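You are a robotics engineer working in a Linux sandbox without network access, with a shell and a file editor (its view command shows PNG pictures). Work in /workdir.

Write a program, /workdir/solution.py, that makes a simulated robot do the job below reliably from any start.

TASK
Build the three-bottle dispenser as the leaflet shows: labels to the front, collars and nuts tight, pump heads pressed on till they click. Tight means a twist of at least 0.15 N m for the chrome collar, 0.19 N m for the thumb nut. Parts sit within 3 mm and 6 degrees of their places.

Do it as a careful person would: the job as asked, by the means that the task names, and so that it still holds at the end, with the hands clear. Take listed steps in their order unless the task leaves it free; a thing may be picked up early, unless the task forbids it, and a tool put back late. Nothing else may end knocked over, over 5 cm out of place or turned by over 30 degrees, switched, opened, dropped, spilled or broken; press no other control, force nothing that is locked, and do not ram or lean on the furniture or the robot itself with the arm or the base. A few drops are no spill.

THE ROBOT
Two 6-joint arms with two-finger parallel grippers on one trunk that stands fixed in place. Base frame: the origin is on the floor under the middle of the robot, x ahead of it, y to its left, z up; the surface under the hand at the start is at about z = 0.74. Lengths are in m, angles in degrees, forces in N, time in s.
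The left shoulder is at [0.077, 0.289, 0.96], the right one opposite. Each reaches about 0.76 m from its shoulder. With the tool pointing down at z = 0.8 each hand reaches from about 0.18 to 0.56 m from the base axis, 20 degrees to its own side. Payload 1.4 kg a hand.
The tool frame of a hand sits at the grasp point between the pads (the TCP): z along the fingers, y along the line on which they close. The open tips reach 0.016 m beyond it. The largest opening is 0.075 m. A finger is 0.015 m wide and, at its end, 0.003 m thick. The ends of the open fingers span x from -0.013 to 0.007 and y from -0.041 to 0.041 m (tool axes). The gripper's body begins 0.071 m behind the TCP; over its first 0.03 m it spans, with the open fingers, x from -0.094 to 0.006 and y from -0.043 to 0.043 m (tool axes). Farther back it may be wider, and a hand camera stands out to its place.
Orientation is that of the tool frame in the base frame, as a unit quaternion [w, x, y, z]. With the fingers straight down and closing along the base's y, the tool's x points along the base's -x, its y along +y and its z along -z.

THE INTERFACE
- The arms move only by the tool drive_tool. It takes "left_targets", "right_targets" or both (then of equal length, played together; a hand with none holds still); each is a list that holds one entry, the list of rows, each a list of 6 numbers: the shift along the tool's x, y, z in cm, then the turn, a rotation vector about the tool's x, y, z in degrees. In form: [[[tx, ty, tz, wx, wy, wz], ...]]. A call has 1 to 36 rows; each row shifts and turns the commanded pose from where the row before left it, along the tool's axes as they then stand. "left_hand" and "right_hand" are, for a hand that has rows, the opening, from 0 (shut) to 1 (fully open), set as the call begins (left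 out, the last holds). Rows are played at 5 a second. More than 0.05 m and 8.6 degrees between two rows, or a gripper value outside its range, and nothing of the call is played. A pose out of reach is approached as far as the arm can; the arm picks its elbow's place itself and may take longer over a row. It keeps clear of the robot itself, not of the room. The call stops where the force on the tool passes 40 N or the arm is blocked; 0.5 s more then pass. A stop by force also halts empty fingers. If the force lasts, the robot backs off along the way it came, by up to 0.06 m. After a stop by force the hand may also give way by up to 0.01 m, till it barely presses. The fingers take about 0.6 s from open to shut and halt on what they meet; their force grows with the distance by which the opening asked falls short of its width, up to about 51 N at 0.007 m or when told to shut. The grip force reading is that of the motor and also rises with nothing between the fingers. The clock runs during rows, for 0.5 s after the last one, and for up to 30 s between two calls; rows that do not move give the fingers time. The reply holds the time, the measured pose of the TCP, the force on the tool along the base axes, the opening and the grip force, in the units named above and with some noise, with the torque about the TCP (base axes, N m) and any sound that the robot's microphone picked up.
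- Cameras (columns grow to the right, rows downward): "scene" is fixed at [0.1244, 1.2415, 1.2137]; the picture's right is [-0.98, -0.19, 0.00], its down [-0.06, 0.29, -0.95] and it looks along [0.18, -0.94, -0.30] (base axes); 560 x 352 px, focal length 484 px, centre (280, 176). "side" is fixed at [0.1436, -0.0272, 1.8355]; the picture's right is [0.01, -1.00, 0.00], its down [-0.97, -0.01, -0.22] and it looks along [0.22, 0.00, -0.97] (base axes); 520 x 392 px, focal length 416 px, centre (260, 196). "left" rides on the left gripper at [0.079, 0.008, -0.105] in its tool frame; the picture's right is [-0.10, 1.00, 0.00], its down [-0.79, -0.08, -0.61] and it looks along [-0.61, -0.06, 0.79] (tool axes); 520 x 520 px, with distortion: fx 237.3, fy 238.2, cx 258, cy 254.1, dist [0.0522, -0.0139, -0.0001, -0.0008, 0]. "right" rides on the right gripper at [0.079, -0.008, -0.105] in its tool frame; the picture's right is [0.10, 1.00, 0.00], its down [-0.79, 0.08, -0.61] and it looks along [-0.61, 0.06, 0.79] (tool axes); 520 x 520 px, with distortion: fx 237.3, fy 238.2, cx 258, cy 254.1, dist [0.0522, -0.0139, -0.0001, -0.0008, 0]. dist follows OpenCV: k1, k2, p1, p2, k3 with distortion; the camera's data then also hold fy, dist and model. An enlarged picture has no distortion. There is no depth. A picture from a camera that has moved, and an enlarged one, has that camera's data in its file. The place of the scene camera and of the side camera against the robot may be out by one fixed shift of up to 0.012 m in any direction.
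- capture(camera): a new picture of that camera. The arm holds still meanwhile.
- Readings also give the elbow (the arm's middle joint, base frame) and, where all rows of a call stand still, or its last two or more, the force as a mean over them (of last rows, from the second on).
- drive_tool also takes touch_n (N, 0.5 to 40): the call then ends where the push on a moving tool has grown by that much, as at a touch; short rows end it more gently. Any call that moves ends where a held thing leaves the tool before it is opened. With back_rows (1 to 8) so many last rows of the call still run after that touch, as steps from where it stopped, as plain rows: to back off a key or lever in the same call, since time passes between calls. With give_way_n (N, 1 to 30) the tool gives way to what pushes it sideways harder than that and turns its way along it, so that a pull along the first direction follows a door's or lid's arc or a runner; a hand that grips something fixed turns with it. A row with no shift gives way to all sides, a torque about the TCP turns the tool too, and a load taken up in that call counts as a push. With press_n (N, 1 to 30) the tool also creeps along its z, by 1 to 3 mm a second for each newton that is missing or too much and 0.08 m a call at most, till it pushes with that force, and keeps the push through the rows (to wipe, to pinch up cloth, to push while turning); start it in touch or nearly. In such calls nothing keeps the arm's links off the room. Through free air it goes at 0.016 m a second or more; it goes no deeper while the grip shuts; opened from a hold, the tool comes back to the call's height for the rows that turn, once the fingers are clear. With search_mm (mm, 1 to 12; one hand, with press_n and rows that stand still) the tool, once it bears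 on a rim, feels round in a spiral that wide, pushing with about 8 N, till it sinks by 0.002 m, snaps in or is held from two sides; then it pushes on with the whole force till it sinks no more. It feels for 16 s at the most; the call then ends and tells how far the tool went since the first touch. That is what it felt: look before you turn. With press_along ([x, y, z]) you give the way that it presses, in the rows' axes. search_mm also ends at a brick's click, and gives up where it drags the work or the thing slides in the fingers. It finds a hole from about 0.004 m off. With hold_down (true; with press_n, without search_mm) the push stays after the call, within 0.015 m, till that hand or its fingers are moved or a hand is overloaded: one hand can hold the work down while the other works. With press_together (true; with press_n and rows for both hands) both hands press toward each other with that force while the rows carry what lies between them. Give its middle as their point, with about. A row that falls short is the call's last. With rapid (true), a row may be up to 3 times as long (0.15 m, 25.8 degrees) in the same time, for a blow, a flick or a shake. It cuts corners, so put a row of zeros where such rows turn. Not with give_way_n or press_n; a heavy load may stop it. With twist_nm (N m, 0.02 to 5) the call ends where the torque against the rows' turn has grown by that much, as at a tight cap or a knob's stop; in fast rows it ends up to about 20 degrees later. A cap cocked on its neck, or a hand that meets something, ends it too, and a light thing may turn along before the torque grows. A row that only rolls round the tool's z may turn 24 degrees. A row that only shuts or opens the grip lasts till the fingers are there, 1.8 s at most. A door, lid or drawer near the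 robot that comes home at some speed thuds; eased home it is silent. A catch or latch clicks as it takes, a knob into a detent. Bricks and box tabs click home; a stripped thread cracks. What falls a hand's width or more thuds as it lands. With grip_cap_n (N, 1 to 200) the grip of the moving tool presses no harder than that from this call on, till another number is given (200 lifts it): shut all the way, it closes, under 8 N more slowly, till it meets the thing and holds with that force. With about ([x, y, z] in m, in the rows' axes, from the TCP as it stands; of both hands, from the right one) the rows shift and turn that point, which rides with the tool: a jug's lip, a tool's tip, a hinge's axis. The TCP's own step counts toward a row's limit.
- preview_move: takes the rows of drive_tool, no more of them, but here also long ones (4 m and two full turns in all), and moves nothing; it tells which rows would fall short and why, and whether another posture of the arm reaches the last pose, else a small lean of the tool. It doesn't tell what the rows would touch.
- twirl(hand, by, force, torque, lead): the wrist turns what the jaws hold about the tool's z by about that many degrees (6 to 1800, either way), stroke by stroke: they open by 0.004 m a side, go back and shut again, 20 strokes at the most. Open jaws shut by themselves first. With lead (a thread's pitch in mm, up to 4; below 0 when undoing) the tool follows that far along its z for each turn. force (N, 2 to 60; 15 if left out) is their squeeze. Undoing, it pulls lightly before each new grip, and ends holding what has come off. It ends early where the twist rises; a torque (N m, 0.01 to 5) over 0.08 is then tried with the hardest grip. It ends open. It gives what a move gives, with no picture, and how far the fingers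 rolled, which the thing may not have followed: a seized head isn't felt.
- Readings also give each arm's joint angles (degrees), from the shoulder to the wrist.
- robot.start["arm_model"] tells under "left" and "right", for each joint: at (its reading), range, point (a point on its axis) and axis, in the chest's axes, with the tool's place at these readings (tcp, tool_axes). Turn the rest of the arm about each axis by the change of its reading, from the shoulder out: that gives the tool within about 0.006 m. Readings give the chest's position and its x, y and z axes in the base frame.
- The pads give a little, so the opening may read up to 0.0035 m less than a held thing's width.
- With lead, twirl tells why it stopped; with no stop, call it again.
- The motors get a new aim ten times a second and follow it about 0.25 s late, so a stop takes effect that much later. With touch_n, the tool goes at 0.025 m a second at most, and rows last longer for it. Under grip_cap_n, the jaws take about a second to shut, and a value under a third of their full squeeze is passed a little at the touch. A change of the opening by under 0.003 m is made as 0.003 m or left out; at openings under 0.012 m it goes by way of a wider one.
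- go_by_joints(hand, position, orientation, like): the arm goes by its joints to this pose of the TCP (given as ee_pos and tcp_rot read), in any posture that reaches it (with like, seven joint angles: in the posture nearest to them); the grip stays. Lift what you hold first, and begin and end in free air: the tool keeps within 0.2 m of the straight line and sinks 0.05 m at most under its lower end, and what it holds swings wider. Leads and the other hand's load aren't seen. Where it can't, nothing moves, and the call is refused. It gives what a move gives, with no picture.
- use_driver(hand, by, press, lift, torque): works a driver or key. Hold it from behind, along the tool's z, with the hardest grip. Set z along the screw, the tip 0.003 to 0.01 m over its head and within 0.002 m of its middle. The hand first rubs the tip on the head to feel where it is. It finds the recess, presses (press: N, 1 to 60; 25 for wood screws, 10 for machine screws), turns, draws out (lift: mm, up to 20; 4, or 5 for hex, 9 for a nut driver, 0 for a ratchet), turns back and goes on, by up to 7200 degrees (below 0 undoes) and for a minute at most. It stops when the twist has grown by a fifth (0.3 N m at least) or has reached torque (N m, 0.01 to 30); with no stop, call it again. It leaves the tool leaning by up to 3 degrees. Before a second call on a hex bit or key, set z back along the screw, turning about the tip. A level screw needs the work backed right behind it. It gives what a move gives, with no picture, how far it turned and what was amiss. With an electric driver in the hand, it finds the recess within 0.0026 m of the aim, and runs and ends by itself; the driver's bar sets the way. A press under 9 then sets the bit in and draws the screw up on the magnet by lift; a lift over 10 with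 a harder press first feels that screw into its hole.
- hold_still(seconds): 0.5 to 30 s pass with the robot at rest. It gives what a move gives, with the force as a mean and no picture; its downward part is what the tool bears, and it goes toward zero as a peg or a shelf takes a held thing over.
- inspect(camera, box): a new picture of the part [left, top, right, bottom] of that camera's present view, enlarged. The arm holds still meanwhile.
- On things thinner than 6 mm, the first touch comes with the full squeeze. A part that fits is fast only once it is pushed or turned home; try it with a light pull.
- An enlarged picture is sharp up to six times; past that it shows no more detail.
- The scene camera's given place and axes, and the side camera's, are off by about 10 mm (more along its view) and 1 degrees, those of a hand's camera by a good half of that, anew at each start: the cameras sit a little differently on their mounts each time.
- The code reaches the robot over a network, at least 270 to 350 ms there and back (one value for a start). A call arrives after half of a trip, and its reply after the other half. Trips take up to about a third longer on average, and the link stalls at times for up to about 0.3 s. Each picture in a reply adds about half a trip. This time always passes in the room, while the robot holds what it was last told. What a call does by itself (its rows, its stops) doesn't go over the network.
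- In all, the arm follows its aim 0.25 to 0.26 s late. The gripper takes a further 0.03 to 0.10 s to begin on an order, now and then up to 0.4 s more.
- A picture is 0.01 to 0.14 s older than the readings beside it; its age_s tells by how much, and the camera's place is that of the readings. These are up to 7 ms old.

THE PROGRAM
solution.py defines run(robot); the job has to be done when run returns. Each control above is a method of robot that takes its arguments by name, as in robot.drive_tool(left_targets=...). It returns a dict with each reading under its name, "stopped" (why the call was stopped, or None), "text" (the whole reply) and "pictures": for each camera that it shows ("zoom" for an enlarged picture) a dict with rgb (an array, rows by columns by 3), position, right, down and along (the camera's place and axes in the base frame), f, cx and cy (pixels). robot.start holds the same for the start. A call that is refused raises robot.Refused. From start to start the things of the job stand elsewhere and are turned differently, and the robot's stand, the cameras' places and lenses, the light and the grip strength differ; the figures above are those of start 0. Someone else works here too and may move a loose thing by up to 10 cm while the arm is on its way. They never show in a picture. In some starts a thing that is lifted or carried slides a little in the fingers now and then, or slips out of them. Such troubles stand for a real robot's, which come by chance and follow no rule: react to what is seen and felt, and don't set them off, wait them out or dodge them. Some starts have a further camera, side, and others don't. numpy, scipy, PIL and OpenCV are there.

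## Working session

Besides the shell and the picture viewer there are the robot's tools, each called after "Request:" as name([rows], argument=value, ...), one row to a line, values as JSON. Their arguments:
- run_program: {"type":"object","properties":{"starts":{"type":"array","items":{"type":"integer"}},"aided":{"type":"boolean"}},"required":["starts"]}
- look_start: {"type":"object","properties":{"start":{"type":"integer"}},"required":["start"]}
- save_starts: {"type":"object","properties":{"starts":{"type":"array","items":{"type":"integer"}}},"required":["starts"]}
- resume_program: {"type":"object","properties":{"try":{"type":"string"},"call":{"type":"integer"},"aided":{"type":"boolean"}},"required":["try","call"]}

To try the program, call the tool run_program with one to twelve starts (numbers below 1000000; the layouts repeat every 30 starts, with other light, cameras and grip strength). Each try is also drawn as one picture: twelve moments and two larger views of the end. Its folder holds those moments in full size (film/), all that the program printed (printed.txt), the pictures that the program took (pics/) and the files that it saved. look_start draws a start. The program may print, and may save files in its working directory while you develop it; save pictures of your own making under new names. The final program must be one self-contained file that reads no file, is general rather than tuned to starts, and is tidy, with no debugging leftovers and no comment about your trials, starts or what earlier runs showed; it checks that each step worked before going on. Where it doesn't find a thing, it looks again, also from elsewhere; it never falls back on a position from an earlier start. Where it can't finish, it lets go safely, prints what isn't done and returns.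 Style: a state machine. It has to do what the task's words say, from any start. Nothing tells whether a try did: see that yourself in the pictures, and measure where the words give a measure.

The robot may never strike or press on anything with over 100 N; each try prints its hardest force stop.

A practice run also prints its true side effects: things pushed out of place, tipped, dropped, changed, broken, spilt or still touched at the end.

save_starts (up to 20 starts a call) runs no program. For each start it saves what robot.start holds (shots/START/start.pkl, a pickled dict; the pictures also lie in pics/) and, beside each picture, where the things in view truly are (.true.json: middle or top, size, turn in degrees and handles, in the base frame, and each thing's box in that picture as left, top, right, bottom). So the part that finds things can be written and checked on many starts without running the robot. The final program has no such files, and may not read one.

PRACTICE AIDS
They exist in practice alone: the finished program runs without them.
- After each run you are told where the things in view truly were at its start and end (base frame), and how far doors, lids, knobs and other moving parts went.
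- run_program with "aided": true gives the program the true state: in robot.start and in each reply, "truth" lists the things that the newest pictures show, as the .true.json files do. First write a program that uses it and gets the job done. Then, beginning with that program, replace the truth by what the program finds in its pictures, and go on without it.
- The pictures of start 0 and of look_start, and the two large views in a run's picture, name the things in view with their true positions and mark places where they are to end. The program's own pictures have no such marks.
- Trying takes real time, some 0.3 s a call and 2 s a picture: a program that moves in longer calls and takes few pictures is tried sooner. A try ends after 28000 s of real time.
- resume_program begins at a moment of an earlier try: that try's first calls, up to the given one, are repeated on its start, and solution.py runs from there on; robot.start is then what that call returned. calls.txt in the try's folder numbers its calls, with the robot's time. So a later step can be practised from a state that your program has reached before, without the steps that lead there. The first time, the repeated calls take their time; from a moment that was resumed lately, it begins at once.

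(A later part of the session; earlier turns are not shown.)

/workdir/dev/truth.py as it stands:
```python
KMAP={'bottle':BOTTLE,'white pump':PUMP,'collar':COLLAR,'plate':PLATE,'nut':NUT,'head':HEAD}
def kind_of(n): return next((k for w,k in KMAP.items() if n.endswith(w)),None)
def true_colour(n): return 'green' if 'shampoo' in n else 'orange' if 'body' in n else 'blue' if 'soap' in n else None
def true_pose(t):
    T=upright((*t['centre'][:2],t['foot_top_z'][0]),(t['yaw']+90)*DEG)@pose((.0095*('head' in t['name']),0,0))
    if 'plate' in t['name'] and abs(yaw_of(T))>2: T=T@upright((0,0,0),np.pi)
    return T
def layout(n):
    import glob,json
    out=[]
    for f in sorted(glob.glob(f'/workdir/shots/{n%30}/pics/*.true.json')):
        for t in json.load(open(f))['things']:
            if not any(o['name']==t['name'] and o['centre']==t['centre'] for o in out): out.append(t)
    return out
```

```bash
cd /workdir && cat src/65_find* src/70_plan* src/75_bench*
```

```text
# ------------------------------------------------------------------------ finding things

HUES = {'orange': 31, 'green': 90, 'blue': 207}


def colour_at(view, points):
    """The nearest hue's name, the saturation and the brightness (against the whole picture's)
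    that the picture shows at these points."""
    rgb = np.median(sample(view.rgb, view.project(points)), 0).astype(np.float32)
    hue, saturation, value = cv2.cvtColor(rgb[None, None], cv2.COLOR_RGB2HSV)[0, 0]
    return (min(HUES, key=lambda name: abs(HUES[name] - hue)), saturation,
            value / np.percentile(view.rgb.max(2), 75))


class Scan:
    """A picture laid flat over a square of the table, to look for shapes as seen from above."""

    MARGIN = 0.14

    def __init__(self, view, centre, reach, cell):
        self.view, self.cell, self.levels = view, cell, {}
        self.margin, count = int(self.MARGIN / cell), int((reach + self.MARGIN) / cell)
        self.grid = centre[:2] + cell * np.moveaxis(np.mgrid[-count:count, -count:count], 0, 2)

    def level(self, height):
        """The edges at a height, as complex numbers: their strength at twice their angle."""
        if height not in self.levels:
            pixels = self.view.project(np.dstack([self.grid, np.full(self.grid.shape[:2], height)]))
            flat = np.log(sample(self.view.light, pixels) + 0.015)
            along_x, along_y = np.gradient(flat, axis=(0, 1))
            edges = -((along_x + 1j * along_y) ** 2).sum(2)
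            edges *= ((pixels > 8) & (pixels < self.view.size - 8)).all(2)
            self.levels[height] = ndimage.gaussian_filter(edges / (np.abs(edges) + 0.02), 0.8)
        return self.levels[height]

    def score(self, shape, frame):
        """For each cell, how well the shape would lie on edges if it stood there."""
        plan = shape.outline(carry(inverse(frame), UP * 1000))
        points, along = carry(frame, plan[:, :3]), plan[:, 3:] @ frame[:3, :3].T
        flat = np.flatnonzero(np.abs(along[:, 2]) < 0.5)
        flat, size = flat[::len(flat) // 150 + 1], len(self.grid) - 2 * self.margin
        total = np.zeros((size, size), np.complex64)
        for point, (x, y, _) in zip(points[flat], along[flat]):
            row, column = self.margin + np.round(point[:2] / self.cell).astype(int)
            edges = self.level(round(point[2] / (4 * MM)) * 4 * MM)
            total += edges[row:row + size, column:column + size] * complex(x, -y) ** 2
        return total.real / len(flat)

    def find(self, shape, frames, count):
        """The likeliest poses. Each is one of these frames, moved over the table."""
        scores = np.array([self.score(shape, frame) for frame in frames])
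        best = scores.max(0)
        peaks = np.argwhere((best == ndimage.maximum_filter(best, 11)) & (best > 0.15))
        return [pose((*self.grid[self.margin + row, self.margin + column], 0))
                @ frames[scores[:, row, column].argmax()]
                for row, column in sorted(peaks, key=lambda peak: -best[tuple(peak)])[:count]]


def spot_stand(view, centre):
    """The stand's fit in a picture and the colours of its pockets' tags, or None."""
    frames = [upright(UP * TABLE, yaw * DEG) for yaw in range(-88, 90, 4)]
    tags = [np.mgrid[-33:-28:2, y - 21:y + 22:2, 24:25].reshape(3, -1).T * MM for y in POCKETS]
    for guess in Scan(view, centre, 0.25, 3 * MM).find(STAND, frames, 3):
        fit = Fit(view, STAND, guess, np.repeat([12 * MM, 2.5 * DEG], 3))
        colours = [colour_at(view, carry(fit.pose, tag))[0] for tag in tags]
        if fit.quality > 0.65 and view.sees(carry(fit.pose, np.vstack(tags))).mean() > 0.9:
            if set(colours) == set(HUES):
                return fit, colours
    return None


def faces(bottle):
    """A bottle's pose with each of its four sides in turn taken for the label."""
    return [bottle @ upright((0, 0, 0), quarter * 90 * DEG) for quarter in range(4)]


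def facing(bottle, eye):
    """How squarely the label is turned toward the eye."""
    sight = carry(inverse(bottle), eye) - LABEL.mean(0)
    return -sight[0] / np.linalg.norm(sight)


def label_shows(view, bottle, colour, others):
    """1 if the label is where this pose has it, -1 if that side is bare, 0 if it isn't seen."""
    points = carry(bottle, LABEL)
    points = points[view.sees(points, others)]
    if facing(bottle, view.pose[:3, 3]) < 0.35 or len(points) < 0.4 * len(LABEL):
        return 0
    hue, saturation, _ = colour_at(view, points)
    tint = saturation - 0.15 * (hue == 'orange')        # white looks warm under lamps
    return -1 if hue == colour and tint > 0.28 else int(tint < 0.2)


def spot_parts(view, centre, kinds, others):
    """The parts of these kinds that stand round a point of the table."""
    scan, found = Scan(view, centre, 0.17, 1.5 * MM), []
    for kind in kinds:
        frames = [upright(UP * (TABLE + kind.foot), yaw * DEG) for yaw in kind.yaws]
        for guess in scan.find(kind.shape, frames, 8):
            colour, saturation, value = colour_at(view, carry(guess, kind.skin))
            if not kind.tone(saturation, value):
                continue
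            if kind is BOTTLE:
                guess = min(faces(guess), key=lambda face: facing(face, view.pose[:3, 3]))
            rack = [(guess, RACK.solids)] if kind is PUMP else []
            fit = Fit(view, kind.shape, guess, np.array(
                [2 * MM, 2 * MM, 2 * MM, 0, 0, 4 * DEG * kind.keyed]), others + rack)
            if fit.quality > 0.64 and fit.share > (0.45 if rack else 0.75):
                found.append(part(kind, fit.pose, colour if kind is BOTTLE else None))
                found[-1].merit = fit.quality ** 2 * fit.count * fit.share
    return found


def apart(things):
    """Of things that would be in one another's place, only the one that was seen best."""
    kept = []
    for thing in sorted(things, key=lambda thing: -thing.merit):
        points = carry(thing.pose, thing.kind.points)
        if all(other.gap(points) > 3 * MM for other in kept):
            kept.append(thing)
    return kept
# ------------------------------------------------------------------------------ planning

AZIMUTHS = wrap(np.arange(24) * 15 * DEG)
SWING = 8 * DEG             # a screwing hand turns this far in a row


def leans(kind):
    """The pitches and rolls that the hand may have on a part."""
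    if kind is PLATE:
        return [(pitch * DEG, roll * DEG) for pitch in (-20, -10, 0, 10, 20, 30)
                for roll in (-15, -10, -5, 0, 5, 10, 15)]
    return [(pitch * DEG, 0.0) for pitch in (0, 8, 16, 23, 30, 36, 42)]


def sides(kind):
    """Which of the azimuths, counted from a part's own x, it can be gripped from."""
    across = np.abs(np.sin(AZIMUTHS))
    return across > 0.99 if kind is PLATE else across < (0.51 if kind is HEAD else 2)


def effort(arm, kind, frame, rise, things, azimuths):
    """For each lean and azimuth, how awkward it is to hold a part here and rise from here."""
    points = hand_points(kind.width + SPARE)
    marks = carry(frame, np.vstack([circle_points(0.016, kind.floor + z, count=6) for z in (0, 0.012)]))
    near = [thing for thing in things if thing.shape is DECK or thing.shape is EASEL
            or distance(thing.pose, frame) < 0.35]
    bodies = [(thing.pose, thing.shape.solids) for thing in near]
    table = np.full((len(leans(kind)), len(AZIMUTHS)), np.inf)
    for row, (pitch, roll) in enumerate(leans(kind)):
        for column in np.flatnonzero(azimuths):
            tool = grasp(kind, frame, yaw_of(frame) + AZIMUTHS[column], pitch, roll)
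            cost = strain(arm.posture(tool)) + strain(arm.posture(lifted(tool, rise)))
            if cost < np.inf:
                unseen = hidden(carry(tool, EYE), marks, bodies).mean()
                table[row, column] = (
                    cost + (pitch / (45 * DEG)) ** 2 + (roll / (12 * DEG)) ** 2
                    + 2 * crowding(carry(tool, points), near, 4 * MM)
                    + 2 * crowding(carry(lifted(tool, rise / 2), points), near, 4 * MM)
                    + 8 * unseen ** 2)
    return table


class Plan:
    """One hand takes a part, by the best grasp in a table of efforts, to a goal: its seat on the
    stand or a stop on the way."""

    def __init__(self, arm, thing, table, goal, seated):
        self.row, self.column = np.unravel_index(table.argmin(), table.shape)
        self.arm, self.thing, self.cost = arm, thing, table.min()
        self.goal, self.seated = goal, seated
        self.origin = thing.pose        # where the part was taken from
        self.in_place = False           # whether it sits on its seat already and need not be lifted
        self.sighted = False            # whether the stand was seen from over the goal
        self.setbacks = self.catches = 0

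    def grasp(self):
        frame = self.thing.pose
        return grasp(self.thing.kind, frame, yaw_of(frame) + AZIMUTHS[self.column],
                     *leans(self.thing.kind)[self.row])

    @property
    def drop(self):
        return self.thing.kind.drop if self.seated else self.thing.kind.draw

    @property
    def slack(self):
        return self.thing.kind.slack if self.seated else 0.0


def sweep(arm, kind, seat, azimuth, pitch, things):
    """How far the hand can swing round a screwed part, either way from this azimuth."""
    points = hand_points(kind.width + SPARE)

    def free(angle):
        tool = grasp(kind, seat, angle, pitch)
        return (max(strain(arm.posture(lifted(tool, rise))) for rise in (0, 0.012)) < 0.9
                and crowding(carry(tool, points), things, 4 * MM) < 0.6)

    ends = []
    for way in (1, -1):
        count = next((count for count in range(3, 12)
                      if not free(azimuth + way * (count + 1) * SWING)), 12)
        ends.append(azimuth + way * count * SWING)
    return ends


def free_spot(stand, arms, things):
    """A bare place on the table near the stand, handy for these arms."""
    ring = np.vstack([circle_points(radius, 0.012, count=12) for radius in (0.02, 0.05)])
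    spots = [stand.pose @ pose((x, y, 0)) for x in np.arange(-0.15, 0.06, 0.025)
             for y in np.arange(-0.3, 0.31, 0.025)]

    def cost(spot):
        reach = np.array([distance(spot, pose(SHOULDERS[arm.side])) for arm in arms])
        return (np.mean(((reach - 0.35) / 0.12) ** 2) + np.exp((0.24 - spot[0, 3]) / 0.03)
                + 3 * crowding(carry(spot, ring), things, 10 * MM))

    return min(spots, key=cost)


def placing_effort(arm, kind, seat, things):
    table = effort(arm, kind, seat, kind.drop + HOVER, things, sides(kind))
    if kind in SCREWED:
        table = (table + np.roll(table, 2, 1) + np.roll(table, -2, 1)) / 2
    return table


def plan_in_place(arms, thing, seat, things):
    """The easiest way to take hold again of a part that sits on its seat."""
    kind = thing.kind
    if not kind.keyed:
        thing.pose = pose(thing.pose[:3, 3], seat[:3, :3])
    plans = [Plan(arm, thing, placing_effort(arm, kind, thing.pose, things), seat, True)
             for arm in arms]
    for plan in plans:
        plan.in_place = True
    return plans


def plan_transfer(arms, choice, seat, stand, things):
    """Ways to bring one of these like parts to the seat, or to a stop from where it is easier."""
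    kind = choice[0].kind
    everywhere = np.ones(len(AZIMUTHS), bool)
    placing, best_side, plans = {}, {}, []
    for arm in arms:
        table = placing_effort(arm, kind, seat, [thing for thing in things if thing not in choice])
        best_side[arm] = table.argmin(1)
        placing[arm] = table if kind.keyed else table.min(1, keepdims=True) * everywhere
    picking = {(arm, thing): effort(arm, kind, thing.pose, max(kind.draw, HOVER),
                                    [other for other in things if other is not thing], sides(kind))
               for arm in arms for thing in choice}
    for (arm, thing), table in picking.items():
        plan = Plan(arm, thing, table + placing[arm], seat, True)
        if not kind.keyed:
            turn = AZIMUTHS[best_side[arm][plan.row]] - AZIMUTHS[plan.column]
            plan.goal = seat @ upright((0, 0, 0), turn)
        plans.append(plan)
    (first, thing), table = min(picking.items(), key=lambda item: item[1].min())
    second = min(arms, key=lambda arm: placing[arm].min())
    least = table.min() + placing[second].min() + STOPOVER
    if kind not in (PUMP, PLATE) and least < min(plan.cost for plan in plans):
        spot = free_spot(stand, (first, second), things)
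        others = [other for other in things if other is not thing]
        there = {arm: effort(arm, kind, spot, kind.draw, others, everywhere)
                 for arm in {first, second}}
        for shift, turn in enumerate(AZIMUTHS):
            plan = Plan(first, thing, table + np.roll(there[first], -shift, 1),
                        spot @ upright((0, 0, 0), turn), False)
            plan.cost += STOPOVER + (np.roll(there[second], -shift, 1) + placing[second]).min()
            plans.append(plan)
    return plans
# ------------------------------------------------------------------ looking and handling

class Bench:
    """What is known of the table, and the looks and moves that keep it up to date.

    The stand, where it was first seen, fixes the frame in which everything else is placed.
    """

    def __init__(self, robot):
        self.arms = [Arm(robot, side) for side in SHOULDERS]
        self.arm = self.arms[0]         # the working arm
        self.deck, self.stand = Thing(DECK, np.eye(4)), None
        self.furniture = [self.deck, Thing(UNSEEN, np.eye(4))]
        self.loose, self.built = [], []
        self.load = None                # the part in the working hand
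        self.held = None                # its pose in the tool's frame

    def things(self, *left_out):
        return [thing for thing in self.furniture + self.loose + self.built if thing not in left_out]

    def bodies(self, *left_out):
        """What may be in the way of a look."""
        return [(thing.pose, thing.shape.solids) for thing in self.things(*left_out)
                if thing.shape not in (UNSEEN, EASEL)]

    def park(self, arm):
        outward = np.sign(SHOULDERS[arm.side][1])
        rest = pose((0.3, 0.46 * outward, 0.99), hand_axes(0.5 * outward, 0))
        if distance(arm.tool, rest) > 0.02:
            self.arm = arm
            self.travel(rest, FULL_OPENING)

    def use(self, arm):
        """Makes this the working arm, and takes the other out of its way."""
        self.park(next(other for other in self.arms if other is not arm))
        self.arm = arm

    def travel(self, goal, opening=None):
        hand = hand_points(max(self.arm.opening, opening or 0))
        load = carry(self.held, self.load.kind.points) if self.load else hand[:0]
        way = route(self.arm, lifted(goal, RISE), hand, load, self.things(self.load))
        self.arm.arrive(goal, way=way, opening=opening)

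    def tour(self, target, count, **options):
        """Takes the open hand to one lookout on the target after another."""
        for tool in varied(self.arm, lookouts(self.arm, target, self.things(), **options), count):
            self.travel(tool, FULL_OPENING)
            yield tool

    def look_for_stand(self):
        """Searches the table for the stand. Returns its fit and the colours of its pockets."""
        for x, y in ((0.45, 0), (0.45, 0.15), (0.45, -0.15), (0.33, 0), (0.57, 0)):
            target = np.array([x, y, TABLE])
            for _ in self.tour(target, 3, reach=0.38, pitch=20):
                found = spot_stand(self.arm.look(), target)
                if found:
                    return found
        raise Trouble('the stand is nowhere to be seen')

    def sight_stand(self):
        """Sets the working arm's calibration right by a look at the stand, if it is in sight."""
        arm, view, stand = self.arm, self.arm.look(), self.stand
        self.follow_load()
        trial = arm.calibration.moved_to(arm.joints)
        slopes, view.pose = trial.slopes(stand.pose[:3, 3]), trial.camera(arm.joints)
        spread = np.linalg.cholesky(slopes @ trial.covariance @ slopes.T)
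        fit = Fit(view, STAND, stand.pose, spread, self.bodies(stand))
        if fit.quality < (0.5 if self.built else 0.6) or fit.count < 40:
            return False
        trial.learn(slopes, fit.twist, fit.information)
        arm.calibration = trial
        self.follow_load()
        return True

    def look_over(self, centre, kinds):
        """Takes note of the loose parts that the working hand sees round a point of the table."""
        view = self.arm.look(centre + circle_points(0.14, 0.02))
        fixed = [thing for thing in self.things(*self.loose) if thing.shape not in (UNSEEN, RACK)]
        found = [thing for thing in spot_parts(view, centre, kinds, self.bodies(*self.loose))
                 if all(other.gap(carry(thing.pose, thing.kind.points)) > 0 for other in fixed)]
        self.loose = apart(self.loose + found)

    def measure(self, view, thing, shift, rise, turn=0.0, tilt=0.0):
        """Fits a thing anew; it may be off by so many millimetres and degrees."""
        spread = np.array([shift * MM, shift * MM, rise * MM,
                           tilt * DEG, tilt * DEG, turn * DEG * thing.kind.keyed])
        fit = Fit(view, thing.shape, thing.pose, spread, self.bodies(thing))
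        if fit.quality > 0.6:
            thing.pose = fit.pose
        return fit.quality > 0.6

    def follow_load(self):
        if self.load:
            self.load.pose = self.arm.tool @ self.held

    def check_load(self, *also):
        """Makes sure that the part is in the fingers, and measures how it sits there. Returns
        the picture, which also shows the given points."""
        load = self.load
        if not self.arm.holds(load.kind):
            raise Trouble('the %s is not in the fingers' % load.kind.name)
        self.follow_load()
        view = self.arm.look(np.vstack([load.corners(), *also]))
        self.follow_load()
        tool = self.arm.tool
        spread = np.kron(np.eye(2), tool[:3, :3]) * np.r_[
            np.array([1.5, 0.5, 1.5]) * MM, np.array([0.7, 3, 1.5]) * DEG]
        fit = Fit(view, load.shape, load.pose, spread, self.bodies(load), carry(tool, PAD))
        if fit.quality > 0.6:
            self.held, load.pose = inverse(tool) @ fit.pose, fit.pose
        return view

    def let_go(self, width):
        """Opens the fingers a little wider than this, and takes the hand straight up."""
        self.load = None
        self.arm.grip(width + 0.01)
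        self.arm.move(lifted(self.arm.tool, 0.04), stride=0.01)
```

```bash
cd /workdir && cat src/80_job*; cat dev/hook.py; echo ------; cat dev/exp_full.py; echo ------; cat dev/exp_noscrew.py; echo -----; cat build.py
```

```text
# ------------------------------------------------------------------------- state machine

TIGHT = 0.4             # N m, well over what collars and nuts need and well under what they bear
MOST_TROUBLES = 20
MOST_TRIES = 7          # at any one job


class Job:
    """One part that is to go to one place along the stand."""

    def __init__(self, kind, along, colour=None):
        self.kind, self.along, self.colour = kind, along * MM, colour
        self.thing, self.tries = None, 0        # the thing is set once the job is done

    def takes(self, thing):
        return thing.kind is self.kind and thing.colour == self.colour

    def __str__(self):
        return '%s at %d mm' % (self.kind.name, round(self.along / MM))


def leaflet(colours):
    """The jobs in their order, for pockets with tags of these colours."""
    steps = ((PUMP, POCKETS), (COLLAR, POCKETS), (PLATE, [0]), (NUT, POSTS), (HEAD, POCKETS))
    return ([Job(BOTTLE, along, colour) for along, colour in zip(POCKETS, colours)]
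            + [Job(kind, along) for kind, places in steps for along in places])


class Builder(Bench):
    """Each state is a method that does one step, checks it and returns the next state's name.
    A step that goes wrong raises Trouble, which leads to recover."""

    def __init__(self, robot):
        super().__init__(robot)
        self.robot, self.state, self.troubles = robot, 'find_stand', 0
        self.jobs, self.job, self.plan = leaflet(HUES), None, None
        self.calibrated = []            # the arms that are
        self.lost = None                # where the part that went missing was last known to be
        self.strokes = 0                # how many more the part that is being screwed may take

    def advance(self):
        try:
            self.state = getattr(self, self.state)()
        except (Trouble, self.robot.Refused) as trouble:
            print('%s: %s' % (self.state, trouble))
            self.troubles += 1
            if self.state in ('give_up', 'finish'):
                self.state = 'finish' if self.state == 'give_up' else None
            else:
                self.state = 'recover' if self.troubles < MOST_TROUBLES else 'give_up'

    def open_jobs(self):
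        return [job for job in self.jobs if not job.thing]

    def missing(self):
        """The kinds of which too few loose parts are known."""
        jobs = self.open_jobs()
        return {job.kind for job in jobs if sum(map(job.takes, self.loose))
                < sum(other.kind is job.kind and other.colour == job.colour for other in jobs)}

    def seat(self, job):
        return self.stand.pose @ pose((0, job.along, job.kind.seat))

    def aim(self, height):
        """The tool's pose that holds the part at this height over its goal."""
        return lifted(self.plan.goal, height) @ inverse(self.held)

    # Getting to know the table

    def find_stand(self):
        """Finds the stand with the camera of an arm that is not calibrated yet."""
        self.use(next(arm for arm in self.arms if arm not in self.calibrated))
        fit, colours = self.look_for_stand()
        if self.stand is None:
            self.stand = Thing(STAND, upright((*fit.pose[:2, 3], TABLE), yaw_of(fit.pose)))
            self.furniture += [self.stand, Thing(EASEL, self.stand.pose)]
            self.jobs = leaflet(colours)
        centre = pose(self.stand.pose[:3, 3])
        trial = self.arm.calibration.moved_to(self.arm.joints)
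        trial.learn(trial.slopes(centre[:3, 3]),
                    twist_of(inverse(centre) @ fit.pose @ inverse(self.stand.pose) @ centre),
                    np.diag(np.repeat([2 * MM, 0.5 * DEG], 3) ** -2))
        self.arm.calibration = trial
        return 'calibrate'

    def calibrate(self):
        """Sights the stand from many postures, and the fingertips against it."""
        arm, views, sightings = self.arm, [], 0
        window = arm.window(carry(arm.tool, FINGERTIP + [(0, -0.05, 0), (0, 0.05, 0)]))
        for seed in range(3):
            for _ in self.tour(carry(self.stand.pose, UP * 0.03), 7, seed=seed):
                sightings += self.sight_stand()
                views.append(arm.look(window=window))
            if sightings >= 6 and arm.calibration.learn_fingertips(views, arm.opening):
                self.calibrated.append(arm)
                return 'find_stand' if len(self.calibrated) < len(self.arms) else 'survey'
        raise Trouble('the %s arm could not be calibrated' % arm.side)

    def tiles(self, shift=0.0):
        return [carry(self.stand.pose, (x, y + shift, 0))
                for y in (-0.4, -0.2, 0, 0.2, 0.4) for x in (-0.11, 0.08)]

    def survey(self):
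        """Looks over the whole table, tile by tile."""
        left, right = (carry(arm.calibration.seat(arm.calibration.values), SHOULDERS[arm.side])
                       for arm in self.arms)
        self.deck.pose = (upright((left + right) / 2, np.arctan2(*(left - right)[1::-1]) - np.pi / 2)
                          @ pose(-(SHOULDERS['left'] + SHOULDERS['right']) / 2))
        for centre in self.tiles():
            self.use(self.arms[int(centre[1] < 0)])
            for _ in self.tour(centre, 1, reach=0.32, pitch=20):
                self.look_over(centre, KINDS)
        return 'search'

    def search(self):
        """Looks for parts that are missing: near where one was lost, then anywhere."""
        lost, self.lost = self.lost, None
        near = [] if lost is None else [np.r_[lost[:2, 3], TABLE]]
        rounds = near + self.tiles(0.1) + self.tiles(-0.1)
        for centre in sorted(rounds, key=lambda centre: np.linalg.norm(centre - rounds[0])):
            if not self.missing():
                break
            self.use(self.arms[int(centre[1] < 0)])
            for _ in self.tour(centre, 3 if centre is rounds[0] else 2, reach=0.3, pitch=25):
                self.look_over(centre, {job.kind for job in self.open_jobs()})
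                if not self.missing():
                    break
        if not any(thing.shape is RACK for thing in self.furniture):
            self.furniture = [thing for thing in self.furniture if thing.shape is not UNSEEN] + [
                Thing(RACK, thing.pose) for thing in self.loose if thing.kind is PUMP]
        return 'choose'

    def choose(self):
        """Takes up the next job, and plans which hand is to bring which part, and how."""
        self.plan = None
        if not self.open_jobs():
            return 'finish'
        job = self.job = self.open_jobs()[0]
        seat, choice = self.seat(job), list(filter(job.takes, self.loose))
        if not choice or job.tries >= MOST_TRIES:
            return 'give_up'
        if not choice[0].label_known:
            return 'read_label'
        job.tries += 1
        choice = [thing for thing in choice if distance(thing.pose, seat) < 0.02] or choice
        off = carry(inverse(seat), choice[0].pose[:3, 3])
        if job.kind.slack and np.hypot(*off[:2]) < 3 * MM and off[2] < job.kind.slack + 2 * MM:
            plans = plan_in_place(self.arms, choice[0], seat, self.things(choice[0]))
        else:
            plans = plan_transfer(self.arms, choice, seat, self.stand, self.things())
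        plan = min(plans, key=lambda plan: plan.cost)
        if plan.cost >= 100:
            raise Trouble('there is no way to bring the %s' % job)
        self.plan = plan
        return 'preview' if plan.seated and (job.kind is PLATE or job.tries > 2) else 'approach'

    def read_label(self):
        """Looks at a bottle's sides until the label is seen, or three bare ones."""
        bottle = next(filter(self.job.takes, self.loose))
        self.use(self.arms[int(bottle.pose[1, 3] < 0)])
        bodies, votes, tried = self.bodies(bottle), np.zeros(4), np.zeros(4)
        tools = lookouts(self.arm, carry(bottle.pose, UP * 0.05), self.things(), 0.24, 45)

        def prospect(tool):
            eye = carry(tool, EYE)
            return sum(np.clip(facing(face, eye) - 0.35, 0, 0.25) / (1 + tries) ** 2
                       * (1 - hidden(eye, carry(face, LABEL[::7]), bodies).mean())
                       for face, vote, tries in zip(faces(bottle.pose), votes, tried) if not vote)

        while tools and tried.sum() < 12:
            tools.sort(key=prospect)
            self.travel(tools.pop(), FULL_OPENING)
            view = self.arm.look(bottle.corners())
            shown = [facing(face, view.pose[:3, 3]) for face in faces(bottle.pose)]
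            probe = part(BOTTLE, faces(bottle.pose)[np.argmin(shown)])
            tried += np.array(shown) >= min(max(shown), 0.35)
            self.loose.remove(bottle)
            seen = self.measure(view, probe, 3, 3, 3)
            self.loose.append(bottle)
            if not seen:
                break
            bottle.pose = faces(probe.pose)[-np.argmin(shown)]
            votes += [label_shows(view, face, bottle.colour, bodies) for face in faces(bottle.pose)]
            if np.sum(votes > 0) == 1 or np.sum(votes < 0) == 3:
                bottle.pose, bottle.label_known = faces(bottle.pose)[votes.argmax()], True
                return 'choose'
        self.loose.remove(bottle)
        self.lost = bottle.pose
        raise Trouble('the label of the %s bottle was not found' % bottle.colour)

    # Fetching a part

    def preview(self):
        """Sights the stand from where the hand is going to be, as the part may hide it there."""
        plan = self.plan
        self.use(plan.arm)
        self.travel(lifted(plan.goal, plan.drop + HOVER) @ inverse(plan.thing.pose) @ plan.grasp(),
                    plan.thing.kind.width + SPARE)
        plan.sighted = self.sight_stand()
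        return 'approach'

    def approach(self):
        thing = self.plan.thing
        self.use(self.plan.arm)
        self.travel(lifted(self.plan.grasp(), HOVER), thing.kind.width + SPARE)
        if not self.measure(self.arm.look(thing.corners()), thing, 3, 3, 4):
            raise Trouble('the %s is not where it was' % thing.kind.name)
        return 'grip'

    def grip(self):
        plan, thing, arm = self.plan, self.plan.thing, self.arm
        arm.arrive(plan.grasp(), HOVER + RISE)
        self.measure(arm.look(thing.corners()), thing, 1.5, 1, 2)
        if np.linalg.norm(arm.tool[:3, 3] - plan.grasp()[:3, 3]) > 1.5 * MM:
            arm.arrive(plan.grasp(), HOVER)
        arm.grip(0)
        if not arm.holds(thing.kind):
            raise Trouble('the fingers missed the %s' % thing.kind.name)
        held = inverse(arm.tool) @ thing.pose
        self.load, self.held = thing, pose((0, -carry(held, UP * thing.kind.floor)[1], 0)) @ held
        plan.origin = thing.pose
        return 'insert' if plan.in_place else 'lift'

    def lift(self):
        self.arm.move(lifted(self.arm.tool, self.load.kind.draw), stride=0.008)
        self.check_load()
        return 'bring'

    def bring(self):
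        self.travel(self.aim(self.plan.drop + 0.006))
        return 'align'

    def align(self):
        """Lines the part up over its goal, and over the part that it goes onto."""
        plan, load, job = self.plan, self.load, self.job
        below = next((other for other in self.jobs if plan.seated and other.along == job.along
                      and other.kind is {PUMP: BOTTLE, COLLAR: PUMP, HEAD: PUMP}.get(job.kind)), None)
        for _ in range(4):
            if plan.seated and load.kind is not PLATE:
                plan.sighted |= self.sight_stand()
            if plan.seated and not plan.sighted:
                raise Trouble('the stand is not where it was')
            view = self.check_load(carry(plan.goal, UP * (plan.drop - 0.021)))
            if below:
                below.thing.pose = self.seat(below)
                self.measure(view, below.thing, 1, 0.3, 1)
                plan.goal = pose((*(below.thing.pose - plan.goal)[:2, 3], 0)) @ plan.goal
            miss = twist_of(inverse(plan.goal) @ load.pose)
            loose = 1 if plan.seated else 4
            if np.hypot(*miss[:2]) < loose * 0.8 * MM and np.abs(miss[3:]).max() < loose * DEG:
                break
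            self.arm.nudge(self.aim(miss[2] - 1 * MM))
        return 'insert'

    # Fitting it

    def insert(self):
        """Lowers the part until it rests. If it catches on the way, the hand feels for the hole,
        and if that fails too, takes the part up a little to line it up anew."""
        arm, plan, load = self.arm, self.plan, self.load
        rest, felt = plan.goal[2, 3] + plan.slack, False
        self.follow_load()
        for _ in range(5):
            before = load.pose[2, 3]
            arm.press(4, 2 + max(before - rest, 0) / 0.014)
            self.check_load()
            if load.pose[2, 3] < rest + (1.8 if plan.seated else 3) * MM:
                return 'release' if not plan.slack else 'click' if load.kind is HEAD else 'unhand'
            if load.pose[2, 3] > before - 1 * MM:
                if felt:
                    break
                felt = True
                arm.press(8, 1, search_mm=3)
                self.follow_load()
        plan.catches += 1
        if plan.catches % 3 == 0:
            raise Trouble('the %s does not go down' % load.kind.name)
        arm.press(1, 1)
        arm.move(lifted(arm.tool, 0.012), stride=0.004)
        return 'align'

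    def unhand(self):
        """From here on the part is on its thread, and the hand only turns it."""
        plan, kind = self.plan, self.job.kind
        plan.pitch, plan.middle = leans(kind)[plan.row][0], self.arm.azimuth
        plan.first, plan.last = sweep(self.arm, kind, plan.goal, plan.middle, plan.pitch,
                                      self.things(plan.thing))
        plan.thing.pose = lifted(plan.goal, plan.thing.pose[2, 3] - plan.goal[2, 3])
        self.strokes = int(1.3 * SCREWED[kind] * 2 * np.pi / (plan.first - plan.last)) + 5
        self.load = None
        return 'screw'

    def swing(self, end, sink=0.0):
        """The postures that take the hand round the part's axis, to this azimuth."""
        arm, plan = self.arm, self.plan
        start = plan.middle + wrap(arm.azimuth - plan.middle)
        place = lifted(plan.goal, plan.thing.pose[2, 3] - plan.goal[2, 3] - sink)
        return [arm.posture(grasp(plan.thing.kind, place, azimuth, plan.pitch))
                for azimuth in np.linspace(start, end, int(abs(end - start) / SWING) + 2)]

    def swing_back(self):
        """Opens the fingers, turns them back, and sees how far down the part is."""
        arm, thing = self.arm, self.plan.thing
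        arm.follow([arm.aim] * 2 + self.swing(self.plan.first), thing.kind.width + 0.012, rest=1)
        self.measure(arm.look(thing.corners()), thing, 2, 2)
        thing.pose = lifted(self.plan.goal, thing.pose[2, 3] - self.plan.goal[2, 3])

    def screw(self):
        """One stroke, which ends early when the twist rises."""
        arm, kind = self.arm, self.job.kind
        self.strokes -= 1
        if self.strokes < 0:
            raise Trouble('the %s does not get tight' % kind.name)
        stopped = arm.follow([arm.aim] * 4 + self.swing(self.plan.last, 1.5 * MM), 0, rest=0,
                             grip_cap_n=32, twist_nm=0.2)
        if not arm.holds(kind):
            raise Trouble('the fingers came off the %s' % kind.name)
        self.swing_back()
        return 'tighten' if stopped else 'screw'

    def tighten(self):
        """Turns on by small steps with the hardest grip, reading the twist at rest after each."""
        arm, plan = self.arm, self.plan
        azimuth = plan.first - 12 * DEG
        arm.follow(self.swing(azimuth))
        idle = arm.torque[2]
        arm.grip(0)
        for azimuth in np.arange(azimuth, plan.last, -5 * DEG)[1:15]:
            arm.follow(self.swing(azimuth)[-1:])
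            if arm.holds(self.job.kind) and arm.torque[2] - idle > TIGHT:
                return 'release'
        self.swing_back()
        return 'screw'

    def click(self):
        """Presses a head harder and harder until it snaps on."""
        arm, plan = self.arm, self.plan
        miss = wrap(yaw_of(self.load.pose) - yaw_of(plan.goal))
        if abs(miss) > 2 * DEG:
            arm.move(about(self.load.pose[:3, 3], -UP * miss) @ arm.tool)
        for force in (20, 26, 30):
            arm.press(force, 2.5)
            snapped = 'snap' in arm.heard
            self.check_load()
            if snapped or self.load.pose[2, 3] < plan.goal[2, 3] + 1 * MM:
                break
        arm.press(1, 2)
        return 'release'

    def release(self):
        self.let_go(self.plan.thing.kind.width)
        return 'verify'

    def verify(self):
        """Looks whether the part sits where it should, if need be from other sides."""
        plan, thing = self.plan, self.plan.thing
        for _ in itertools.chain([None], self.tour(thing.corners().mean(0), 2, reach=0.22)):
            thing.pose = plan.goal
            sighted = not plan.seated or self.sight_stand()
            view = self.arm.look(thing.corners())
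            if not self.measure(view, thing, 1.5, 2, 2, 0.5):
                continue
            if not plan.seated:
                return 'choose'
            miss = twist_of(inverse(self.seat(self.job)) @ thing.pose)
            bare = thing.kind is BOTTLE and label_shows(
                view, thing.pose, thing.colour, self.bodies(thing)) < 0
            if (sighted and not bare and np.hypot(*miss[:2]) < 2.8 * MM and abs(miss[2]) < 2.2 * MM
                    and abs(miss[5]) * thing.kind.keyed < 4 * DEG):
                self.loose.remove(thing)
                self.built.append(thing)
                self.job.thing, thing.pose = thing, self.seat(self.job)
                return 'choose'
        raise Trouble('the %s does not sit right' % thing.kind.name)

    # When something went wrong

    def recover(self):
        """With the part still in hand, tries again or puts it back. Else looks for it anew."""
        arm, plan = self.arm, self.plan
        arm.aim = arm.joints
        if self.load and arm.holds(self.load.kind) and not plan.in_place and plan.setbacks < 3:
            plan.setbacks += 1
            self.follow_load()
            arm.move(lifted(arm.tool, max(plan.goal[2, 3] + plan.drop - self.load.pose[2, 3], 0) + 0.01))
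            if plan.setbacks > 1:
                plan.goal, plan.seated = plan.origin, False
            return 'bring'
        self.let_go(plan.thing.kind.width if plan else FULL_OPENING)
        if plan:
            self.plan, self.lost = None, plan.thing.pose
            self.loose.remove(plan.thing)
        if len(self.calibrated) < len(self.arms):
            return 'find_stand'
        return 'check_stand' if self.job else 'survey'

    def check_stand(self):
        """Follows the stand if it was moved, and looks whether the part is on its seat."""
        job, seat = self.job, self.seat(self.job)
        self.use(min(self.arms, key=lambda arm: distance(seat, pose(SHOULDERS[arm.side]))))
        for _ in self.tour(carry(seat, UP * 0.01), 3, reach=0.25):
            if self.sight_stand():
                break
        else:
            found = self.look_for_stand()[0].pose
            move = upright((*found[:2, 3], TABLE), yaw_of(found)) @ inverse(self.stand.pose)
            for thing in [self.stand, *self.built]:
                thing.pose = move @ thing.pose
            return 'search'
        if self.lost is not None and distance(self.lost, seat) < 0.05:
            thing = part(job.kind, lifted(seat, job.kind.slack), job.colour)
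            if self.measure(self.arm.look(thing.corners()), thing, 2, 5, 5, 2):
                thing.merit = np.inf
                self.loose.append(thing)
        return 'search'

    def give_up(self):
        """Sets down what the hand may hold, where it is."""
        if self.load:
            self.follow_load()
            self.arm.press(3, 2 + (self.load.pose[2, 3] - TABLE) / 0.012)
            self.let_go(self.load.kind.width)
        return 'finish'

    def finish(self):
        print('Not done: ' + ', '.join(map(str, self.open_jobs())) if self.open_jobs()
              else 'The dispenser is built.')
        for arm in sorted(self.arms, key=lambda arm: arm is not self.arm):
            self.park(arm)
        return None


def run(robot):
    builder = Builder(robot)
    while builder.state:
        builder.advance()

# ============================== DEV HOOK ==============================
import pickle,io,os,sys,time,traceback,json
np.set_printoptions(precision=1,suppress=True,linewidth=200)
exec(open('/workdir/dev/truth.py').read())
U6=np.r_[[MM]*3,[DEG]*3]
class Dev: n=0;pic=0;t=0;truth=[];builder=None;last=None;logf=None;tag='';quiet=False
def log(*a):
    if Dev.logf is None: Dev.logf=open('dev.log','w')
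    print(*a,file=Dev.logf,flush=True)
class Spy:
    def __init__(s,robot): s.r=robot;s.start=robot.start;s.Refused=robot.Refused;s.note(robot.start)
    def note(s,r):
        Dev.t=r.get('time',Dev.t)
        if 'truth' in r: Dev.truth=r['truth']
    def __getattr__(s,name):
        def call(**kw):
            r=getattr(s.r,name)(**kw);Dev.n+=1;s.note(r)
            if 'left_ee_pos' in r:
                Dev.last=r
                h=kw.get('hand') or ('left' if 'left_targets' in kw else 'right')
                rows=np.array(kw.get(h+'_targets',[[[0]*6]])[0])
                extra=' '.join('%s=%.3g'%(k.split('_')[0] if 'hand' not in k else 'open',v) for k,v in kw.items() if 'targets' not in k and isinstance(v,(int,float)))
                new={k:v for k,v in r.items() if k not in('stopped','time','text','pictures','truth','chest position','chest axes') and not k.startswith(('left','right','stopped'))}
                odd=[l for l in r['text'].split('\n') if l.split(':')[0] not in r and l.strip()]
                log(' #%d %.0fs %s n%d'%(Dev.n,Dev.t,h[0],len(rows)),rows[:,:3].sum(0)*10,extra,'F',np.array(r.get(h+'_mean force',r[h+'_force'])),'T',r[h+'_wrist_torque'],'w%.1f f%.0f'%(r[h+'_gripper_width']*1e3,r[h+'_finger_force']),(r['stopped'] or '').split(';')[0].replace(' (%s hand)'%h,'')[8:],new or '',' / '.join(odd)[:300])
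            return r
        return call
def shape_name(sh):
    for k in KMAP.values():
        if k.shape is sh: return k.name
    return next(k for k,v in globals().items() if v is sh)
def overlay(v,fits=(),sc=1):
    im=cv2.resize(v.rgb,None,fx=sc,fy=sc,interpolation=cv2.INTER_CUBIC)
    for f in fits:
        if f.quality>0:
            for u,m in zip(v.project(carry(f.pose,f.local)),f.matched):
                if abs(u).max()<5000: cv2.circle(im,tuple(np.round(((u+.5)*sc-.5)*16).astype(int)),14,(0,255,255) if m else (255,0,0),-1,cv2.LINE_AA,4)
    return im
_view=View.__init__
def _v(s,p): _view(s,p);s.n=Dev.n;s.fits=[]
View.__init__=_v
_look=Arm.look
def _l(s,*a,**k):
    v=_look(s,*a,**k);os.makedirs('v',exist_ok=True);cv2.imwrite('v/%04d.png'%v.n,v.rgb[...,::-1]);dumpview(v);return v
Arm.look=_l
def dumpview(v):
    pickle.dump(dict(pose=v.pose,focal=v.focal,centre=v.centre,dist=v.dist,tool=v.hand[0][0] if v.hand else None,opening=np.linalg.norm(v.hand[1][0][:3,3]-v.hand[2][0][:3,3]) if v.hand else 0,truth=Dev.truth,state=Dev.tag,
        fits=[dict(shape=shape_name(f.shape),guess=f.guess,spread=f.spread,pivot=f.pivot,pose=f.pose,quality=f.quality,others=[(T,next((shape_name(t.shape) for t in Dev.builder.things() if t.shape.solids is s),None)) for T,s in f.others]) for f in v.fits]),open('v/%04d.pkl'%v.n,'wb'))
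def versus_truth(name,T):
    c=[(np.linalg.norm(true_pose(t)[:3,3]-T[:3,3]),i) for i,t in enumerate(Dev.truth) if (kind_of(t['name']) or Dev).__dict__.get('name')==name]
    if not c or min(c)[0]>.03: return ''
    t=Dev.truth[min(c)[1]];P=true_pose(t)
    return 'vs truth %s yaw %.0f (tilt %s)'%((T[:3,3]-P[:3,3])/MM,wrap(yaw_of(T)-yaw_of(P))/DEG if name in('bottle','head','plate') else 0,t['tilt'])
_fit=Fit.__init__
def _f(s,view,*a,**k):
    _fit(s,view,*a,**k)
    if Dev.quiet: return
    view.fits.append(s);name=shape_name(s.shape);st=Dev.builder.stand
    log('  v%d %s q%.2f n%d sh%.2f d'%(view.n,name,s.quality,s.count,s.share),getattr(s,'twist',np.zeros(6))/U6,'at',carry(inverse(st.pose),s.pose[:3,3])/MM if st else '','tilt%.1f yaw%.1f'%(tilt_of(s.pose)/DEG,yaw_of(s.pose)/DEG),versus_truth(name,s.pose))
    os.makedirs('v',exist_ok=True);cv2.imwrite('v/%04d.jpg'%view.n,overlay(view,view.fits)[...,::-1]);dumpview(view)
Fit.__init__=_f
_tips=Calibration.learn_fingertips
def _t(s,v,o):
    ok=_tips(s,v,o);log('  tips',ok,carry(inverse(step(s.values[s.MOUNT]))@inverse(s.mount),FINGERTIP)/MM);return ok
Calibration.learn_fingertips=_t
class P(pickle.Pickler):
    def persistent_id(s,o):
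        if isinstance(o,Spy): return 'robot'
        if isinstance(o,Shape): return 'shape:'+shape_name(o)
        if isinstance(o,View): return 'view:'+('left' if o is Dev.builder.arms[0].lens else 'right' if o is Dev.builder.arms[1].lens else '')
        if isinstance(o,Kind): return 'g:'+o.name.upper()
        if isinstance(o,type) and globals().get(o.__name__) is o and o.__module__==Builder.__module__: return 'g:'+o.__name__
def restore(f,robot,n):
    st=pickle.load(open(os.path.dirname(f)+'/start.pkl','rb'))
    class Un(pickle.Unpickler):
        def persistent_load(s,i):
            if i=='robot':return robot
            k,v=i.split(':')
            if k=='view':return View(st[v]) if v else None
            if k=='shape':return globals()[v] if v.isupper() else globals()[v.upper()].shape
            return globals()[v]
    return Un(open(f,'rb')).load(),st
_spot=spot_parts
def spot_parts(view,*a):
    Dev.quiet=True
    try: r=_spot(view,*a)
    finally: Dev.quiet=False
    log('  v%d found'%view.n,[(t.kind.name,t.colour or '',round(t.merit),(t.pose[:2,3]/MM).round().tolist()) for t in r]);return r
_print=print
def print(*a,**k):
    if 'file' in k or 'calls' in a: _print(*a,**k)
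    if 'file' not in k: log('!!',*a)
def run(robot):
    robot=Spy(robot);os.makedirs('s',exist_ok=True)
    if RESUME:
        b,st=restore('/workdir/runs/%s/s/%04d.pkl'%RESUME,robot,RESUME[1]);Dev.n=RESUME[1]
    else: b=Builder(robot);st={h:robot.start['pictures'][h] for h in SHOULDERS}
    pickle.dump(st,open('s/start.pkl','wb'));Dev.builder=b;t0=time.time()
    try:
        while b.state:
            with open('s/%04d.pkl'%Dev.n,'wb') as f:P(f).dump(b)
            j=b.job;Dev.tag=str(b.state)
            log('== %s @%d %.0fs real%.0f'%(b.state,Dev.n,Dev.t,time.time()-t0),*((j.kind.name,round(j.along*1e3)) if j else ()),*(('%s pitch/roll %s az%.0f'%(b.plan.arm.side,np.array(leans(j.kind)[b.plan.row])/DEG,AZIMUTHS[b.plan.column]/DEG),'seat' if b.plan.seated else 'STOPOVER','cost%.1f'%b.plan.cost) if b.state=='approach' else ()))
            if experiment(b): break
            b.advance()
    except Exception: log(traceback.format_exc());print(traceback.format_exc()[-600:])
    print('calls',Dev.n,'time',Dev.t,'real %.0f'%(time.time()-t0))
------
def experiment(b): return Dev.t>4500
------
def experiment(b): return Dev.t>2200
Builder.unhand=lambda s:'release'
Builder.click=lambda s:'release'
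def x_done(s,thing):
    if thing in s.loose: s.loose.remove(thing)
    s.built.append(thing);s.job.thing=thing;thing.pose=lifted(s.seat(s.job),thing.kind.slack);return 'choose'
_verify=Builder.verify
def x_verify(s):
    if s.plan.seated and s.plan.slack: s.sight_stand();return x_done(s,s.plan.thing)
    return _verify(s)
Builder.verify=x_verify
_recover=Builder.recover
def x_recover(s):
    if s.load and not s.arm.holds(s.load.kind):
        s.follow_load();thing=s.load;at=thing.pose[:3,3].copy();s.let_go(thing.kind.width);s.loose.remove(thing);seen={}
        log('!! SLIP at',(carry(inverse(s.stand.pose),at)/MM).round(),'from',(carry(inverse(s.stand.pose),s.plan.origin[:3,3])/MM).round())
        for _ in s.tour(np.r_[at[:2],TABLE],3,reach=.28,pitch=25):
            Dev.tag='dropped';s.arm.look(np.r_[at[:2],TABLE]+circle_points(.13,.02))
            for t in Dev.truth:
                if kind_of(t['name']) is thing.kind and all(np.linalg.norm(np.array(t['centre'][:2])-o.pose[:2,3])>.025 for o in s.loose+s.built if o.kind is thing.kind): seen=t
        log('!! LANDED',seen and (seen['name'],seen['centre'],seen['foot_top_z'],'tilt',seen['tilt'],'moved %.0f'%(np.linalg.norm(np.array(seen['centre'][:2])-at[:2])/MM)))
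        if seen and seen['tilt']<10 and seen['foot_top_z'][0]<TABLE+thing.kind.foot+.003: s.plan,s.lost=None,thing.pose;return 'check_stand'
        if seen: s.furniture.append(Thing(thing.shape,upright((*seen['centre'][:2],TABLE))))
        s.jobs=[j for j in s.jobs if j is not s.job and not(j.along==s.job.along and j.thing is None and j.kind in(PUMP,COLLAR,HEAD) and s.job.kind in(BOTTLE,PUMP))];s.plan=None
        return 'choose'
    return _recover(s)
Builder.recover=x_recover
-----
import glob,sys
src='\n\n\n'.join(open(f).read().strip('\n') for f in sorted(glob.glob('/workdir/src/*.py')))+'\n'
if sys.argv[1:2]!=['final']:
    r=(sys.argv[1],int(sys.argv[2])) if len(sys.argv)>2 else None
    src+='RESUME=%r\n'%(r,)+open('/workdir/dev/hook.py').read()+open('/workdir/dev/exp.py').read()
compile(src,'solution.py','exec');open('/workdir/solution.py','w').write(src);print(len(src.split('\n')),'lines')
```

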